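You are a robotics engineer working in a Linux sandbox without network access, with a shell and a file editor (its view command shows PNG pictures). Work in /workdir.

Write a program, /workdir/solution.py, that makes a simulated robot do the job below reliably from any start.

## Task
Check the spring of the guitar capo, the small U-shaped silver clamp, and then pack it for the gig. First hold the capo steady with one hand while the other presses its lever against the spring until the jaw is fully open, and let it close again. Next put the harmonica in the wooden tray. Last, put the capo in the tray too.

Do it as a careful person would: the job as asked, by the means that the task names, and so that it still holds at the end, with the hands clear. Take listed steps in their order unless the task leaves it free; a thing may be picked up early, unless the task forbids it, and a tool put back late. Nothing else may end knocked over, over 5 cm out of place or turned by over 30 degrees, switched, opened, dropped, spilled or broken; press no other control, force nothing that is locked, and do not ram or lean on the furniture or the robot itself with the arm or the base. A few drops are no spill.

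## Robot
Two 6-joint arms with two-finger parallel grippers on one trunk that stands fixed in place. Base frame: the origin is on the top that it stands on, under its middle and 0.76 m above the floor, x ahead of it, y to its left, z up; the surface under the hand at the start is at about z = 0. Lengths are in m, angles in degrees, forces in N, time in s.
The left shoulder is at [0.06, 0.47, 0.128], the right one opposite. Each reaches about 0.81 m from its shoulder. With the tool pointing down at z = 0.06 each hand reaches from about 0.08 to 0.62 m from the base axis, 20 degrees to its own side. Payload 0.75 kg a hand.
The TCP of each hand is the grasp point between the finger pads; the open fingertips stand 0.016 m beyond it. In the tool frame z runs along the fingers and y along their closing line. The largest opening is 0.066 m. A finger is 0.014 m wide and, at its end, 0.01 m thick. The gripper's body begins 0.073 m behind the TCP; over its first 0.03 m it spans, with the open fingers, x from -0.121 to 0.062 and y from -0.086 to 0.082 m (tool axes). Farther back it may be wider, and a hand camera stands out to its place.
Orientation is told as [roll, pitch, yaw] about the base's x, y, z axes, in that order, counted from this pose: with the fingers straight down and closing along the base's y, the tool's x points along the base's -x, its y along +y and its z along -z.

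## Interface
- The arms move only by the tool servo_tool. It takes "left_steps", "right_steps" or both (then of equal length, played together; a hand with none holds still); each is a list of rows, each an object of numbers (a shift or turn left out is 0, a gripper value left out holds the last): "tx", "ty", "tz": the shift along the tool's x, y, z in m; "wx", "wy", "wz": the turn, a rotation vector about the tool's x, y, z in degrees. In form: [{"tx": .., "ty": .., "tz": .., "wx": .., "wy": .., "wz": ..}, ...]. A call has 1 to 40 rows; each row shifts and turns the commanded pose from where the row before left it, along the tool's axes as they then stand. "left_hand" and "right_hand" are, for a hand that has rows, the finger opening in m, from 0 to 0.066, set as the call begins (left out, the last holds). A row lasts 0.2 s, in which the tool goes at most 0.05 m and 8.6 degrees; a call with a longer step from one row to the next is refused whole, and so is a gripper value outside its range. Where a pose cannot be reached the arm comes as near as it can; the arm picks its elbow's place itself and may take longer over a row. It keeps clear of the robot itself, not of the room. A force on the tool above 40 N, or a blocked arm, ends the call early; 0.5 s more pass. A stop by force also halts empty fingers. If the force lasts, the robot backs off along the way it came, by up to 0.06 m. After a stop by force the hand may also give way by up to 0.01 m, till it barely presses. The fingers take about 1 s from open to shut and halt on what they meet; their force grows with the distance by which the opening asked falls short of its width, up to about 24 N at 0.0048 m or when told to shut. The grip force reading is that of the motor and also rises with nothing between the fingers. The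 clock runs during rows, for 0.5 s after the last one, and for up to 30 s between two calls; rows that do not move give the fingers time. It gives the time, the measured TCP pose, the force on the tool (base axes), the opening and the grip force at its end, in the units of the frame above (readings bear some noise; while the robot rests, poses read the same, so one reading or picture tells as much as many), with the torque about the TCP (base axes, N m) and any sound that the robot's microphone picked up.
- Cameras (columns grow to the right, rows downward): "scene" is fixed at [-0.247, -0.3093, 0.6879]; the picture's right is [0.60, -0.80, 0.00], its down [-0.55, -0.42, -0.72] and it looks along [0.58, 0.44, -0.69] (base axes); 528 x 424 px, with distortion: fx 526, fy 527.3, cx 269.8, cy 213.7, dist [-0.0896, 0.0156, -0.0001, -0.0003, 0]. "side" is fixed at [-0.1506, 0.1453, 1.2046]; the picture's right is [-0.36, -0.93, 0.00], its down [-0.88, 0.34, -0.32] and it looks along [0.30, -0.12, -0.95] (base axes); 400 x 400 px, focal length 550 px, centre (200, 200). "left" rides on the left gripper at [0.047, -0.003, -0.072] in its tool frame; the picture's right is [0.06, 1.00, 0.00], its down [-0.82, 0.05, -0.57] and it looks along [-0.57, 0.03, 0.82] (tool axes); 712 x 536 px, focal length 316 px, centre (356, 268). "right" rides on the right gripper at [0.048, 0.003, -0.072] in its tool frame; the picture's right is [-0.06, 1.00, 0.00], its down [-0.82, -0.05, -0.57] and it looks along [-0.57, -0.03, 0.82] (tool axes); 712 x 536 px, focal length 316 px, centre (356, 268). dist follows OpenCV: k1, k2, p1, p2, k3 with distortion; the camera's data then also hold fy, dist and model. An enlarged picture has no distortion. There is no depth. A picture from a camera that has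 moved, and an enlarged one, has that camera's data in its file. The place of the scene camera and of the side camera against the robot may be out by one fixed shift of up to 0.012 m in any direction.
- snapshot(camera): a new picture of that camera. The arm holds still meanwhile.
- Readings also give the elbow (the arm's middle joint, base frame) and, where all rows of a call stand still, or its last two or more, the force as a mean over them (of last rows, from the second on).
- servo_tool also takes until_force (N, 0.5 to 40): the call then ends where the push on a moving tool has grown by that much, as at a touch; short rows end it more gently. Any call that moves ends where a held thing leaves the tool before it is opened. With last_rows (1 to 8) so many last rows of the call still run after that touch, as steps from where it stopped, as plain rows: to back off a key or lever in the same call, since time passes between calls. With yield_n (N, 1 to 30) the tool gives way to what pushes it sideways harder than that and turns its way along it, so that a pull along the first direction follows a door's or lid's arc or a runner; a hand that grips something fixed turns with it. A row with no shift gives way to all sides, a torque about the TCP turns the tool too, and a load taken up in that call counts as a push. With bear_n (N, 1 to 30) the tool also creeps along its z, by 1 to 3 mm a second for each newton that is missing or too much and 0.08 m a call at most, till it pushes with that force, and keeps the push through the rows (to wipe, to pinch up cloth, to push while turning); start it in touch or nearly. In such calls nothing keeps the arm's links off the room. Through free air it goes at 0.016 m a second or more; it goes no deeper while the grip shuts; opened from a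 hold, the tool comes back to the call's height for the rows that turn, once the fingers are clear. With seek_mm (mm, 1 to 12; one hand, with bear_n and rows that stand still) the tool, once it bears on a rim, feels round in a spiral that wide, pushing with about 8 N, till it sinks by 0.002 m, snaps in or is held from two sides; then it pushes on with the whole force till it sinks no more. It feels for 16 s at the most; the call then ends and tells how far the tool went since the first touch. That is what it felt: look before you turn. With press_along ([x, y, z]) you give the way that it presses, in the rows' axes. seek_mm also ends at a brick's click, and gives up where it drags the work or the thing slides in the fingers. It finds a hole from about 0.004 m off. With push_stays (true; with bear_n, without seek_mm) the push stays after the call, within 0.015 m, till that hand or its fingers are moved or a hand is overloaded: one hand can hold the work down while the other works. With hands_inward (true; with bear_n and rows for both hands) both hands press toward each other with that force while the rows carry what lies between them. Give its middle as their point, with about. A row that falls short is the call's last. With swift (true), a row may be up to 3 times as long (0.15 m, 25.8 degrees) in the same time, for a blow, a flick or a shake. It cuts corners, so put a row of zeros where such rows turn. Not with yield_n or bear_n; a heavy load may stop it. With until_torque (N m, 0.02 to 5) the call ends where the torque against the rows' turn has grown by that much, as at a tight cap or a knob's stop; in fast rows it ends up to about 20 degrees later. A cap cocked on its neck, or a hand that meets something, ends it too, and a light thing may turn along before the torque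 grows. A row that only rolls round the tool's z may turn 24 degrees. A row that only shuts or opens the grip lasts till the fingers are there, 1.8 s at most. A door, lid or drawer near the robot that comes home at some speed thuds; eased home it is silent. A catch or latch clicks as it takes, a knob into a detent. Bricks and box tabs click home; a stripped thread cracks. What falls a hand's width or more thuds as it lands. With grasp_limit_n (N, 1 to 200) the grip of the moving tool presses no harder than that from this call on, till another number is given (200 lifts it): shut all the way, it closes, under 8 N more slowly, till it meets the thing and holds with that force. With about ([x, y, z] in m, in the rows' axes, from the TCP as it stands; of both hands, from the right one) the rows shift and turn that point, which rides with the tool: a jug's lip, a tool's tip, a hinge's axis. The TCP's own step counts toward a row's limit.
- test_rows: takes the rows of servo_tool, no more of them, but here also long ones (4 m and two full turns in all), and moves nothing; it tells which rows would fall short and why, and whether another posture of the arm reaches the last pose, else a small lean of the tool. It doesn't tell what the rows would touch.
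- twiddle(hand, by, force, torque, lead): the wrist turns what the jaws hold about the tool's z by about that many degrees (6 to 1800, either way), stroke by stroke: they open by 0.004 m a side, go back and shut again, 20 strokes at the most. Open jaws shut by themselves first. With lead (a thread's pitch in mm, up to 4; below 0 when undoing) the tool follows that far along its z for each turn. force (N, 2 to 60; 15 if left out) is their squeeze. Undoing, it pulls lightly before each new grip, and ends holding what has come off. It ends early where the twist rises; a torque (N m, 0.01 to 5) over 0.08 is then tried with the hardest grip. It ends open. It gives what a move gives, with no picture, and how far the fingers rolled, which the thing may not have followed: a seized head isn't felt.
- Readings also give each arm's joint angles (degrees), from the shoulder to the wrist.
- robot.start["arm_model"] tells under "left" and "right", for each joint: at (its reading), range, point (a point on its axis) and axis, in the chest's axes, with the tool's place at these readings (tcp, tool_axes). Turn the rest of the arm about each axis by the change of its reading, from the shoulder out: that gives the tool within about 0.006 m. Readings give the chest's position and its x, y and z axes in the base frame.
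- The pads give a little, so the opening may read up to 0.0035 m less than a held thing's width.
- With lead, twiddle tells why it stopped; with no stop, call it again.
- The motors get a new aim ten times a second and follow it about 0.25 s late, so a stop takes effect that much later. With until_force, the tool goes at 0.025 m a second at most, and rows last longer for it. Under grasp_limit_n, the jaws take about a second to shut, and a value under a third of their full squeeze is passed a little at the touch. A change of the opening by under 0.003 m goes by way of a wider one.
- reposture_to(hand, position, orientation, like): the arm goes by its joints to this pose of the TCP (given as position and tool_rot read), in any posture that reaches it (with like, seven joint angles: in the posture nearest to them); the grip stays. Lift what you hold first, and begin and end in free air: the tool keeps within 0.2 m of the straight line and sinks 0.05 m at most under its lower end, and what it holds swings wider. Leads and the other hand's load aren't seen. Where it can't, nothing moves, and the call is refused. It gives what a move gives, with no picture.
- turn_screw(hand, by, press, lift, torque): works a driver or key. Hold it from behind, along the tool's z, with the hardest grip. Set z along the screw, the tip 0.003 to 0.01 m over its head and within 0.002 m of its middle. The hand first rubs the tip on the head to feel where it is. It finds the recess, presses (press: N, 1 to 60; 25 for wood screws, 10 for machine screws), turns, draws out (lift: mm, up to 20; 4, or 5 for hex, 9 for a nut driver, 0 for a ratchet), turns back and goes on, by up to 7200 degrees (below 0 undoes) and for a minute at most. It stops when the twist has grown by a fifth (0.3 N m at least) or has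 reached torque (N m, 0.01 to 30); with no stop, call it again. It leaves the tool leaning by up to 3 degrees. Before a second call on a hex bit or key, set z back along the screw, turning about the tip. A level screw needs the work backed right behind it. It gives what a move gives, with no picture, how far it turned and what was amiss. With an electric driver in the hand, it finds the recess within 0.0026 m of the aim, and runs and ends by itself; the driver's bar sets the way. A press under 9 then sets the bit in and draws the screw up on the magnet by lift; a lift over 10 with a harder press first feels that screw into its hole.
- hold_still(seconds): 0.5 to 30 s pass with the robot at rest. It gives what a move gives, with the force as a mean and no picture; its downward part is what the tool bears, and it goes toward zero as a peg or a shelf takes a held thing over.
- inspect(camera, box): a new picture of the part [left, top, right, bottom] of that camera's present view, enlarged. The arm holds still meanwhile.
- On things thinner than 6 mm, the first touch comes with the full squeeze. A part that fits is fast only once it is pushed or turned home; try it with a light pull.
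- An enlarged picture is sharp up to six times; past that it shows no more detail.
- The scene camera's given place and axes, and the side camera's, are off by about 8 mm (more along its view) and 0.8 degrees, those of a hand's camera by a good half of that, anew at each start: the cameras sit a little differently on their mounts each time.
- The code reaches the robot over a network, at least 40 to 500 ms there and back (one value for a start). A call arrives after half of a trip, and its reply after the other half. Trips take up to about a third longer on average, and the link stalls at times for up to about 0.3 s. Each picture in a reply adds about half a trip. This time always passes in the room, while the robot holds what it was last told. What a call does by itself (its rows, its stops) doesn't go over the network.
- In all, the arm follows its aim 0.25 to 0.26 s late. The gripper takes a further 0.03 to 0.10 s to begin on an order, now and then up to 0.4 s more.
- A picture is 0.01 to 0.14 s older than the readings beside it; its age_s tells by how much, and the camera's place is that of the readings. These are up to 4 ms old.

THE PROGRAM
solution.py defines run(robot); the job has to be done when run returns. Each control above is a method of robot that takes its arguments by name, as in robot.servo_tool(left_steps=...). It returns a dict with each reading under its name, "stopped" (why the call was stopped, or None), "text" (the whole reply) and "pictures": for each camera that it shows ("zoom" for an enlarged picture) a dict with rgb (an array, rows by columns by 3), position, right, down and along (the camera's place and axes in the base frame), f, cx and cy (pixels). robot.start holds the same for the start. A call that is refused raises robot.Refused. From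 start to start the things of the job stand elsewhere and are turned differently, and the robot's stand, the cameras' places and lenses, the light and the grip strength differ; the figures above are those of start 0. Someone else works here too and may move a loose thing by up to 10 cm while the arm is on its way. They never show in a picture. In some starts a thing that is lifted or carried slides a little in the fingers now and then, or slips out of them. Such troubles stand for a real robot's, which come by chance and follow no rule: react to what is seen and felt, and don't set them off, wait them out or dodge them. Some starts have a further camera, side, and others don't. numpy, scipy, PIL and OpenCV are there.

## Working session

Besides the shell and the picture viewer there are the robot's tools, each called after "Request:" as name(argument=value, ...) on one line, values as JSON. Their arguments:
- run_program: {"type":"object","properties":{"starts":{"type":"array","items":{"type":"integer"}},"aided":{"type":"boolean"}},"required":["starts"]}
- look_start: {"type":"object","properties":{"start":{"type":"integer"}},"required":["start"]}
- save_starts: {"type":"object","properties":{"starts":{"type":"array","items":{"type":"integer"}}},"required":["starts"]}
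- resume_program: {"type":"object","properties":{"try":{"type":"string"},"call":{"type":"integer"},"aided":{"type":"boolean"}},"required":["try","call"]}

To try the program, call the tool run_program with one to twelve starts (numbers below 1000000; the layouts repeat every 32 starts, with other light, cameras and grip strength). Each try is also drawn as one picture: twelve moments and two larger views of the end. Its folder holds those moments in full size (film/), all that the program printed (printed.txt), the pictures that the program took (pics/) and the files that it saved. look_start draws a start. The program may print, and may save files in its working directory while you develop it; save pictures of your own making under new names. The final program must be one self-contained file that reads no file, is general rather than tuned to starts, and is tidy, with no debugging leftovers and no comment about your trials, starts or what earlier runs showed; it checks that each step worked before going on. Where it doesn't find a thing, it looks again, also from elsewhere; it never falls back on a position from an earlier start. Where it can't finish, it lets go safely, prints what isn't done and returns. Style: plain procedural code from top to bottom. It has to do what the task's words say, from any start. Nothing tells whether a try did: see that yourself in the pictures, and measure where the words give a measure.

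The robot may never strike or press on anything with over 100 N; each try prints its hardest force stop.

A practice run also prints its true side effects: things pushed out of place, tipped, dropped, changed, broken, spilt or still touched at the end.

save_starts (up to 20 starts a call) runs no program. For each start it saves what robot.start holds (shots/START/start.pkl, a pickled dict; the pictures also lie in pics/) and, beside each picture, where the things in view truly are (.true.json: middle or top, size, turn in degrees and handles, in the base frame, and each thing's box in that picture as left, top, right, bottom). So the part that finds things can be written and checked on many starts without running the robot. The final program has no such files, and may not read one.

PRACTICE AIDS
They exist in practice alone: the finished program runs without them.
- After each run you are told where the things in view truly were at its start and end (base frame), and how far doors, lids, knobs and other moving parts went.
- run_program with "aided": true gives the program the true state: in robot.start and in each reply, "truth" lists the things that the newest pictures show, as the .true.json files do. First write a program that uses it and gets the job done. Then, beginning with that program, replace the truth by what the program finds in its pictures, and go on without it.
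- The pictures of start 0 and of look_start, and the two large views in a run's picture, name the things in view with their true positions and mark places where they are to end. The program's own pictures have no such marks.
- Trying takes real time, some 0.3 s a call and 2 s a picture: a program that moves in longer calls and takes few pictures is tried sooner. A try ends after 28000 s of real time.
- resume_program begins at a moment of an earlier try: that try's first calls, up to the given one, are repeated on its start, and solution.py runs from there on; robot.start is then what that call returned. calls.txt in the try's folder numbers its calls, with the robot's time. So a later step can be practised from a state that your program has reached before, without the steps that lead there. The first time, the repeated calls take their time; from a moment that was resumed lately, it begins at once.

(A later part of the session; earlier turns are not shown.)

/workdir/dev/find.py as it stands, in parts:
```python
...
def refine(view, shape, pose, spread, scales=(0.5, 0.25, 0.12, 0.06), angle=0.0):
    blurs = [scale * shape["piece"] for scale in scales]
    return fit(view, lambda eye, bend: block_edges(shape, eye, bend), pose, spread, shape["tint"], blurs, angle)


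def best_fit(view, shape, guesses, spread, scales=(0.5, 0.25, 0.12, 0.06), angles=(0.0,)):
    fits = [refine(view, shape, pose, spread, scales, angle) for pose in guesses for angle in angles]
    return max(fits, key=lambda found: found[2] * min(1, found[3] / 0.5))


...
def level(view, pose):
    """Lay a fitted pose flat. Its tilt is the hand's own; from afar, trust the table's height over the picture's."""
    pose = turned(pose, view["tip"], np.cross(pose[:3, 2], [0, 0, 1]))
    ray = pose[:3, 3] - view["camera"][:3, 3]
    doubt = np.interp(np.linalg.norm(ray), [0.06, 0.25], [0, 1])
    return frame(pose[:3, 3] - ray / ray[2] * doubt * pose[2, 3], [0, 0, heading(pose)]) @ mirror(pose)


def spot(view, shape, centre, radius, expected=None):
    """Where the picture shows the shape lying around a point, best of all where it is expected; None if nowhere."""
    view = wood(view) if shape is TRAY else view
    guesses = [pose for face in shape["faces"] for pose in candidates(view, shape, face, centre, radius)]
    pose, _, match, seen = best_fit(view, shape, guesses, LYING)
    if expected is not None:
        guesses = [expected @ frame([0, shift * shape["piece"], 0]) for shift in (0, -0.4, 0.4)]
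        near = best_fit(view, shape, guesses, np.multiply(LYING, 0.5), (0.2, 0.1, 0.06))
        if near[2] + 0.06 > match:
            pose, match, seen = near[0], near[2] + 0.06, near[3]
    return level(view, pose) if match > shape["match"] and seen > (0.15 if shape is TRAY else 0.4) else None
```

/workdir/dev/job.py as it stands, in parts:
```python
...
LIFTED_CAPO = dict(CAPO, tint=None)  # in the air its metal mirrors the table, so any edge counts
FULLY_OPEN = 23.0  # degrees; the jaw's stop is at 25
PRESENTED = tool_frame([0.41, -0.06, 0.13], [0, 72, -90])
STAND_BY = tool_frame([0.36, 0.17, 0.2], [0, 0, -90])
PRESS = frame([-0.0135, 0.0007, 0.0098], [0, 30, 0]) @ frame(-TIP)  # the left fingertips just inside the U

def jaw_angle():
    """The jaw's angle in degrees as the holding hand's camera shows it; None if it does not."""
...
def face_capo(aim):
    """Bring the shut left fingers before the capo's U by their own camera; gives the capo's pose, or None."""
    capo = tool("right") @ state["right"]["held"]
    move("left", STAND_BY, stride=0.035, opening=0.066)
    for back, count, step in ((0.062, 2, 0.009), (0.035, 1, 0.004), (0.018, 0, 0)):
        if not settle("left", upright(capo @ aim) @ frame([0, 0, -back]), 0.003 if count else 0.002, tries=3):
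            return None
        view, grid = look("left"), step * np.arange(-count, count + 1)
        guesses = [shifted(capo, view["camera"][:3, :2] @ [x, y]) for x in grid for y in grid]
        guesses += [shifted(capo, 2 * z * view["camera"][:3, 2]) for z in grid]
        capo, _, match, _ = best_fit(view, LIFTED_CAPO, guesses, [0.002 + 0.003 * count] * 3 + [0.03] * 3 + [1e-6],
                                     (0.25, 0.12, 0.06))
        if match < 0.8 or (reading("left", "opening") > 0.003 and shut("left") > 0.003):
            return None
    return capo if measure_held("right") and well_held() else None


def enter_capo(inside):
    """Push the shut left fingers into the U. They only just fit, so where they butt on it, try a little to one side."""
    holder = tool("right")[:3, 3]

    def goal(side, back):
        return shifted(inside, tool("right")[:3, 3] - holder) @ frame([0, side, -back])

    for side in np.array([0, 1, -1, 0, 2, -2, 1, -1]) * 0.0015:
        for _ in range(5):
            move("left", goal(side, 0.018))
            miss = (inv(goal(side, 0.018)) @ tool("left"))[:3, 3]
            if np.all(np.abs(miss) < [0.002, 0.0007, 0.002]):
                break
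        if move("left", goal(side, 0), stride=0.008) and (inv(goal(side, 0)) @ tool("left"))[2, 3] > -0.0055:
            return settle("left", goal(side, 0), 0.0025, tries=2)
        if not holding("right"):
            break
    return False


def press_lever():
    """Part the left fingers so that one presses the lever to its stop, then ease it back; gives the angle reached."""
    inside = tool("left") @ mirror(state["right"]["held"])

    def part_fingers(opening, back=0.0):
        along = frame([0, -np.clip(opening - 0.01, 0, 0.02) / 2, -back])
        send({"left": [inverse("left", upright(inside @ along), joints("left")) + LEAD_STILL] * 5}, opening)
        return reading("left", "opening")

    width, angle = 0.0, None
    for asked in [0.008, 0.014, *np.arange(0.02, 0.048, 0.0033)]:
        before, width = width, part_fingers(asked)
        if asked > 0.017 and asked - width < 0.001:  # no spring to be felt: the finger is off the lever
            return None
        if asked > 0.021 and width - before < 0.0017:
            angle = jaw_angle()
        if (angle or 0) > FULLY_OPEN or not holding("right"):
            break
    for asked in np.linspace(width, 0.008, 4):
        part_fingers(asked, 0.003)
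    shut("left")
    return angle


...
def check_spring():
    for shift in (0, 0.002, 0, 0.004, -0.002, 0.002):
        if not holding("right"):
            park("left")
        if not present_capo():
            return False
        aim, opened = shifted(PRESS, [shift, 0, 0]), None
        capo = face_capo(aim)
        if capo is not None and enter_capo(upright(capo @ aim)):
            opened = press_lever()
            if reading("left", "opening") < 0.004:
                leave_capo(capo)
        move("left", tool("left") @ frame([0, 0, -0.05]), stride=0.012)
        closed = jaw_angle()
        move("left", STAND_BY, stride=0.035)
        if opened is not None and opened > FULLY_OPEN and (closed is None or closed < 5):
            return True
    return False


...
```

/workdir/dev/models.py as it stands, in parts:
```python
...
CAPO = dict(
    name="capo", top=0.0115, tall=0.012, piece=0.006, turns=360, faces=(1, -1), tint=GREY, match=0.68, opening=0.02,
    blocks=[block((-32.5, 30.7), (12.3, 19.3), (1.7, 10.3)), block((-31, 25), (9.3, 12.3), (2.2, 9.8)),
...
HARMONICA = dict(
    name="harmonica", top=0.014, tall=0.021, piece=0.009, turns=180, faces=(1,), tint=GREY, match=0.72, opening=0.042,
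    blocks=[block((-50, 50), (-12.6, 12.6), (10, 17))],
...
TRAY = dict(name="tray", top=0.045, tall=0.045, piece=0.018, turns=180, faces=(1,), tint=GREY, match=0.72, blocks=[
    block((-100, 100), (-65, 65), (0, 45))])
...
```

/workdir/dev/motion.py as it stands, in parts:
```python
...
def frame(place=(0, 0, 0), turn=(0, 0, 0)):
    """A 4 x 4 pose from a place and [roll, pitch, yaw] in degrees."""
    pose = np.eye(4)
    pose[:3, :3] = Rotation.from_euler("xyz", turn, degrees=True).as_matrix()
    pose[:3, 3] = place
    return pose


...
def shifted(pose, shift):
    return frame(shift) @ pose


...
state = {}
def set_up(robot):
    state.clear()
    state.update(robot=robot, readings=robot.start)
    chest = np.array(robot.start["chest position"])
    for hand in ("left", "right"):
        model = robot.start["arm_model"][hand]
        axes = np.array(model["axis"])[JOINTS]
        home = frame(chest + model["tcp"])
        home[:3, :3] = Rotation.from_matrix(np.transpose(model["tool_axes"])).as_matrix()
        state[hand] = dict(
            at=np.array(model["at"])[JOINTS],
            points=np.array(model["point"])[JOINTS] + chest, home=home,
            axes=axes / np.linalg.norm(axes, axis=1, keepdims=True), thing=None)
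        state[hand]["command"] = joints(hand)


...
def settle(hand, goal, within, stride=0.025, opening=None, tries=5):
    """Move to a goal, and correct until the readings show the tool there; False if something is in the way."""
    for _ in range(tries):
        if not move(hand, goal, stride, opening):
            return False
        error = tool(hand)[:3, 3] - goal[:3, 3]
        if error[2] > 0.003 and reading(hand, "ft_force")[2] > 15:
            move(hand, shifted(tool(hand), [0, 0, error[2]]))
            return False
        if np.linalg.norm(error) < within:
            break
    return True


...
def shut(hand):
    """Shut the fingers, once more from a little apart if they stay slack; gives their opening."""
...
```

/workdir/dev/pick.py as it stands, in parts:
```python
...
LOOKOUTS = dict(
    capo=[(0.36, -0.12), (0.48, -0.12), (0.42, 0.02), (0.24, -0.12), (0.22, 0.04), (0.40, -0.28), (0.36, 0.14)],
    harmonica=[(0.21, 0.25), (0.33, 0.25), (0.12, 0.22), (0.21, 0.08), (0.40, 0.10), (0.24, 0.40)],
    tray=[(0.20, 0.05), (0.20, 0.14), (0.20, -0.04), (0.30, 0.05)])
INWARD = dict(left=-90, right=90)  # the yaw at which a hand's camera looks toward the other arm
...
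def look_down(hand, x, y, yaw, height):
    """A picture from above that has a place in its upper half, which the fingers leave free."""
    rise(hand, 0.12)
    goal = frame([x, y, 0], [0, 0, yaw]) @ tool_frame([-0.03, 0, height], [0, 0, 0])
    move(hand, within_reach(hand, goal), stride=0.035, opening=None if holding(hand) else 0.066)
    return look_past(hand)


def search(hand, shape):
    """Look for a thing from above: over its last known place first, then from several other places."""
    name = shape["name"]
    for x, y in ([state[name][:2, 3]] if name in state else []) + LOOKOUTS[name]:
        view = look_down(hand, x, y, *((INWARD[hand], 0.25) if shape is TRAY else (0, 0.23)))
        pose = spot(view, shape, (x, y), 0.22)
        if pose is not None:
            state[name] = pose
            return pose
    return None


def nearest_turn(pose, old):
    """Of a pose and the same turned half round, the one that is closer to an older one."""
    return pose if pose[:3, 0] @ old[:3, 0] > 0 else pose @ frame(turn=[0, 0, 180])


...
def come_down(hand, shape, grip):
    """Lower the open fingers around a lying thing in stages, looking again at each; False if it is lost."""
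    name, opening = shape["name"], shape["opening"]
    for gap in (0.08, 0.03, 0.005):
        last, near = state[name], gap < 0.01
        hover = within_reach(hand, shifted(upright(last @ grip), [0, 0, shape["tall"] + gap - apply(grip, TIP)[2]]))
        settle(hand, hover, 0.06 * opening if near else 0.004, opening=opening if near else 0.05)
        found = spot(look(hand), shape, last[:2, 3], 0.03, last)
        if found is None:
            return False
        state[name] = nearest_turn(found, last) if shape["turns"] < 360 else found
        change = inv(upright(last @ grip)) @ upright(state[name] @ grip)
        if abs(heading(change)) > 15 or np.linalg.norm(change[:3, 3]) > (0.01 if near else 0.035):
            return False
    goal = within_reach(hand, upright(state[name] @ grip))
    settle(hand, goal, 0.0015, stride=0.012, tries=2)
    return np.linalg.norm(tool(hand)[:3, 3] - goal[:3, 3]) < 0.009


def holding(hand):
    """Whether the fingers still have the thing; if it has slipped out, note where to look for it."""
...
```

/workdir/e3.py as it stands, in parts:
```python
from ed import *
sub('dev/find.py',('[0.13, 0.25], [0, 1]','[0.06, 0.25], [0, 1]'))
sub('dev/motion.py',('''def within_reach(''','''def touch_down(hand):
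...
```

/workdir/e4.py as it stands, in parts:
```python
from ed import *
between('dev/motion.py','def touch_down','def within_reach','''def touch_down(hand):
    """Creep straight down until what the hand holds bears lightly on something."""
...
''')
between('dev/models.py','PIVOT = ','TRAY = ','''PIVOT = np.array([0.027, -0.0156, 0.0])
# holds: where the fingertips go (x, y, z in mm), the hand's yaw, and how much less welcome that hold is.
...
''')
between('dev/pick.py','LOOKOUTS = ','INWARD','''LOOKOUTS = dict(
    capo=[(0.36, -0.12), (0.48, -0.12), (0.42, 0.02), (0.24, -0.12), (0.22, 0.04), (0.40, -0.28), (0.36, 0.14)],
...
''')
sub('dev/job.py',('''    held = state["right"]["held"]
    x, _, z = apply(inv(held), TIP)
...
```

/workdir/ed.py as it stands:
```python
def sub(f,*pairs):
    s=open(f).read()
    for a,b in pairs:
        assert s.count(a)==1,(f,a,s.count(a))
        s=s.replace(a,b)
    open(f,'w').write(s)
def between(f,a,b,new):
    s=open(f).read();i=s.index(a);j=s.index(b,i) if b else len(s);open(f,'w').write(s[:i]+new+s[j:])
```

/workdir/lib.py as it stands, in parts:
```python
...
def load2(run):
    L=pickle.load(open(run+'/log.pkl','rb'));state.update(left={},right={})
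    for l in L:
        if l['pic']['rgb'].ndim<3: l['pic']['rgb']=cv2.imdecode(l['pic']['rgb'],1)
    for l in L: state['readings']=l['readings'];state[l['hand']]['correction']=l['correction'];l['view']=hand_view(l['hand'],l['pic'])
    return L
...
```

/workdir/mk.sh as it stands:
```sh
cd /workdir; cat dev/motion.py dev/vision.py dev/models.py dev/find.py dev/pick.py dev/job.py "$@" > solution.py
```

View /workdir/pics/m.png

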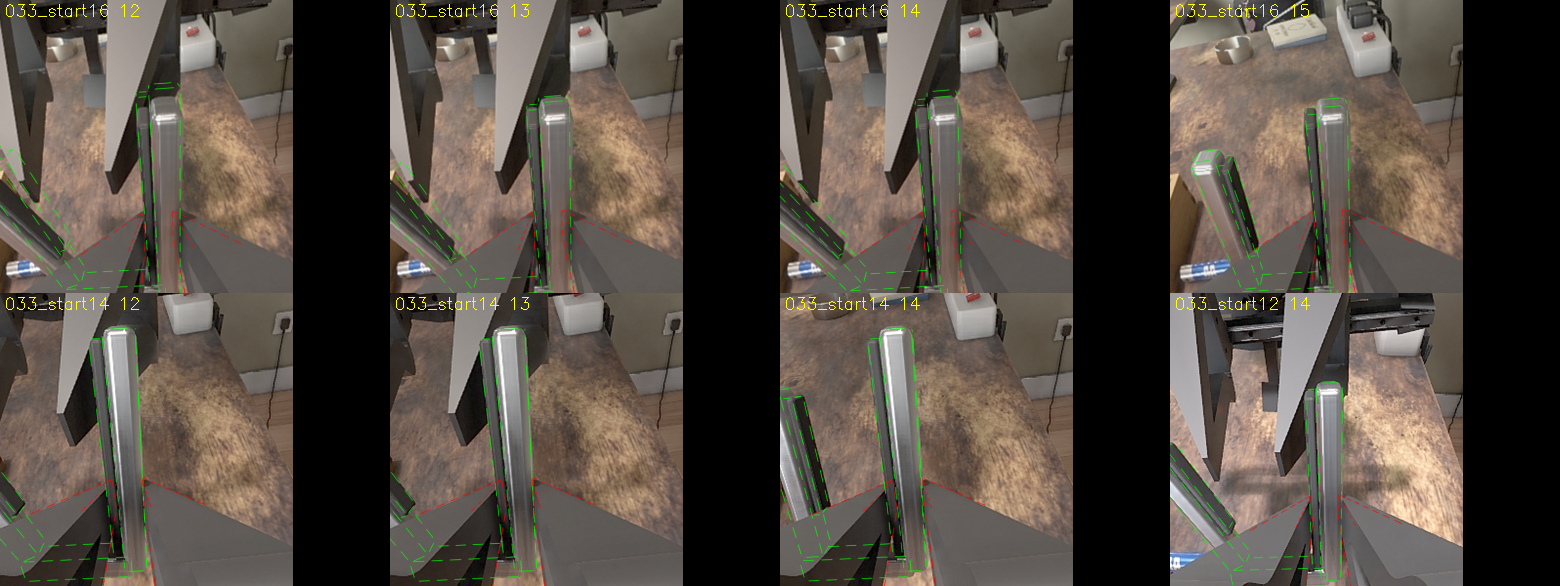

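```bash
cd /workdir; cp -r dev dev_033; python - <<'E'
from ed import *
sub('dev/job.py',
 ('PRESS = frame([-0.0135, 0.0007, 0.0098]','PRESS = frame([-0.0135, -0.001, 0.0098]'),
 ('for side in np.array([0, 1, -1, 0, 2, -2, 1, -1]) * 0.0015:','for side in np.array([0, 1, -1, 0, 2, -2, 1, -1, 3, -3]) * 0.0009:'),
 ('((0.062, 2, 0.009), (0.035, 1, 0.004), (0.018, 0, 0))','((0.062, 4, 0.009), (0.035, 1, 0.004), (0.018, 0, 0))'),
 ('''        guesses += [shifted(capo, 2 * z * view["camera"][:3, 2]) for z in grid]
        capo, _, match, _ = best_fit(view, LIFTED_CAPO, guesses, [0.002 + 0.003 * count] * 3 + [0.03] * 3 + [1e-6],
                                     (0.25, 0.12, 0.06))
''','''        spread = [0.002 + 0.7 * step] * 3 + [0.03] * 3 + [1e-6]
        capo = best_fit(view, LIFTED_CAPO, guesses, spread, (0.25, 0.12))[0]
        guesses = [shifted(capo, z * view["camera"][:3, 2]) for z in grid]
        capo, _, match, _ = best_fit(view, LIFTED_CAPO, guesses, spread, (0.25, 0.12, 0.06))
'''),
 ('''ease it back; gives the angle reached."""''','''ease it back; False if it fell short."""'''),
 ('''    width, angle = 0.0, None
''','''    width, stalls, opened = 0.0, 0, False
'''),
 ('''            return None
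        if asked > 0.021 and width - before < 0.0017:
            angle = jaw_angle()
        if (angle or 0) > FULLY_OPEN or not holding("right"):
''','''            return False
        if asked > 0.021 and width - before < 0.0017:
            stalls += 1
            opened = (jaw_angle() or 0) > JAW_STOP - 2 * min(stalls, 3)  # the more it is felt, the less need be seen
        if opened or not holding("right"):
'''),
 ('''    shut("left")
    return angle
''','''    shut("left")
    return opened
'''),
 ('FULLY_OPEN = 23.0  # degrees; the jaw\'s stop is at 25','JAW_STOP = 25.0  # degrees, with the jaw fully open'),
 ('aim, opened = shifted(PRESS, [shift, 0, 0]), None','aim, opened = shifted(PRESS, [shift, 0, 0]), False'),
 ('''        closed = jaw_angle()
''','''        closed = (jaw_angle() or 0) < 8
'''),
 ('if opened is not None and opened > FULLY_OPEN and (closed is None or closed < 5):','if opened and closed:'),
)
between('dev/pick.py','def search(','def nearest_turn','''def search(hand, shape):
    """Look for a thing from above: over its last known place first, then from several other places.

    The first round takes only a clear match, and none where the hand has twice come down in vain."""
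    name = shape["name"]
    for margin, turn, misses in ((0.08, 0, state["misses"]), (0.0, 20, [])):
        for x, y in ([state[name][:2, 3]] if name in state else []) + LOOKOUTS[name]:
            view = look_down(hand, x, y, *((INWARD[hand] + turn, 0.25) if shape is TRAY else (turn, 0.23)))
            pose = spot(view, shape, (x, y), 0.22, margin=margin)
            if pose is not None and sum(np.linalg.norm(pose[:3, 3] - place) < 0.04 for place in misses) < 2:
                state[name] = pose
                return pose
    return None


''')
sub('dev/pick.py',
 ('''        if found is None:
            return False
''','''        if found is None:
            state["misses"].append(last[:3, 3])
            return False
'''),
 ('harmonica=[(0.21, 0.25), (0.33, 0.25), (0.12, 0.22),','harmonica=[(0.21, 0.25), (0.11, 0.25), (0.33, 0.25),'),
)
sub('dev/motion.py',('state.update(robot=robot, readings=robot.start)','state.update(robot=robot, readings=robot.start, misses=[])'))
sub('dev/find.py',('def spot(view, shape, centre, radius, expected=None):','def spot(view, shape, centre, radius, expected=None, margin=0.0):'),
 ('''    return level(view, pose) if match > shape["match"] and seen > (0.15 if shape is TRAY else 0.4) else None
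''','''    found = match > shape["match"] + margin and seen > (0.15 if shape is TRAY else 0.4)
    return level(view, pose) if found else None
'''))
sub('dev/models.py',('match=0.68, opening=0.02','match=0.72, opening=0.02'),('match=0.72, opening=0.042','match=0.74, opening=0.042'))
E
cat > t42.py <<'E'
exec(open('lib.py').read())
for d in ['runs/034_start21','runs/033_start21','runs/033_start12','runs/033_start10','runs/033_start16','runs/033_start19','runs/033_start15','runs/028_start2','runs/033_start14']:
    L=load2(d)
    for i,l in enumerate(L):
        if l['hand']=='left' and l['fits'] and l['fits'][0][0]['name']=='capo' and len(l['fits'][0][1])==30:
            sh,g,sp,r=l['fits'][0]; capo=g[12]; view=l['view']; step=0.009; grid=step*np.arange(-4,5); t=time.time()
            guesses = [shifted(capo, view["camera"][:3, :2] @ [x, y]) for x in grid for y in grid]
            spread = [0.002 + 0.7 * step] * 3 + [0.03] * 3 + [1e-6]
            fits=sorted([refine(view,LIFTED_CAPO,p,spread,(0.25,0.12)) for p in guesses],key=lambda f:-f[2]*min(1,f[3]/.5))
            c=fits[0][0]
            other=[f[2] for f in fits if np.linalg.norm((f[0]-c)[:3,3])>0.012][:1]
            guesses = [shifted(c, z * view["camera"][:3, 2]) for z in grid]
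            c2,_,m,_=best_fit(view, LIFTED_CAPO, guesses, spread, (0.25, 0.12, 0.06))
            print(d[5:],i,np.round((c-r[0])[:3,3]*1e3),np.round((c2-r[0])[:3,3]*1e3),'%.2f %.2f old %.2f'%(fits[0][2],m,r[2]),np.round(other,2),'%.1fs'%(time.time()-t))
            break
E
python t42.py
```

```text
034_start21 7 [ 8. -4. -1.] [ 8. -4. -1.] 0.98 0.99 old 0.70 [0.86] 8.3s
033_start21 11 [0. 0. 0.] [-0. -0. -0.] 0.98 0.97 old 0.97 [0.72] 12.8s
033_start12 10 [-0. -2. -0.] [ 0. -0. -0.] 0.99 0.98 old 0.98 [0.89] 13.1s
033_start10 7 [-0.  1.  1.] [0. 2. 1.] 0.99 1.00 old 0.99 [0.84] 13.9s
033_start16 8 [-0.  5.  0.] [ 0. -1. -0.] 0.98 0.99 old 0.99 [0.74] 13.9s
033_start19 7 [-0.  1. -0.] [-0. -0.  0.] 0.99 0.98 old 0.98 [0.89] 14.2s
033_start15 7 [0. 1. 1.] [-0.  3.  1.] 0.97 0.96 old 0.95 [0.81] 14.5s
028_start2 9 [-0. -1. -0.] [-0.  1.  0.] 0.97 0.97 old 0.97 [0.71] 14.4s
033_start14 8 [-0.  1.  0.] [0. 0. 0.] 0.98 0.98 old 0.98 [0.81] 14.3s
```

```bash
cd /workdir; sh mk.sh dev/dbg.py; python -c "import ast;ast.parse(open('solution.py').read())"
```

```text
(no output)
```

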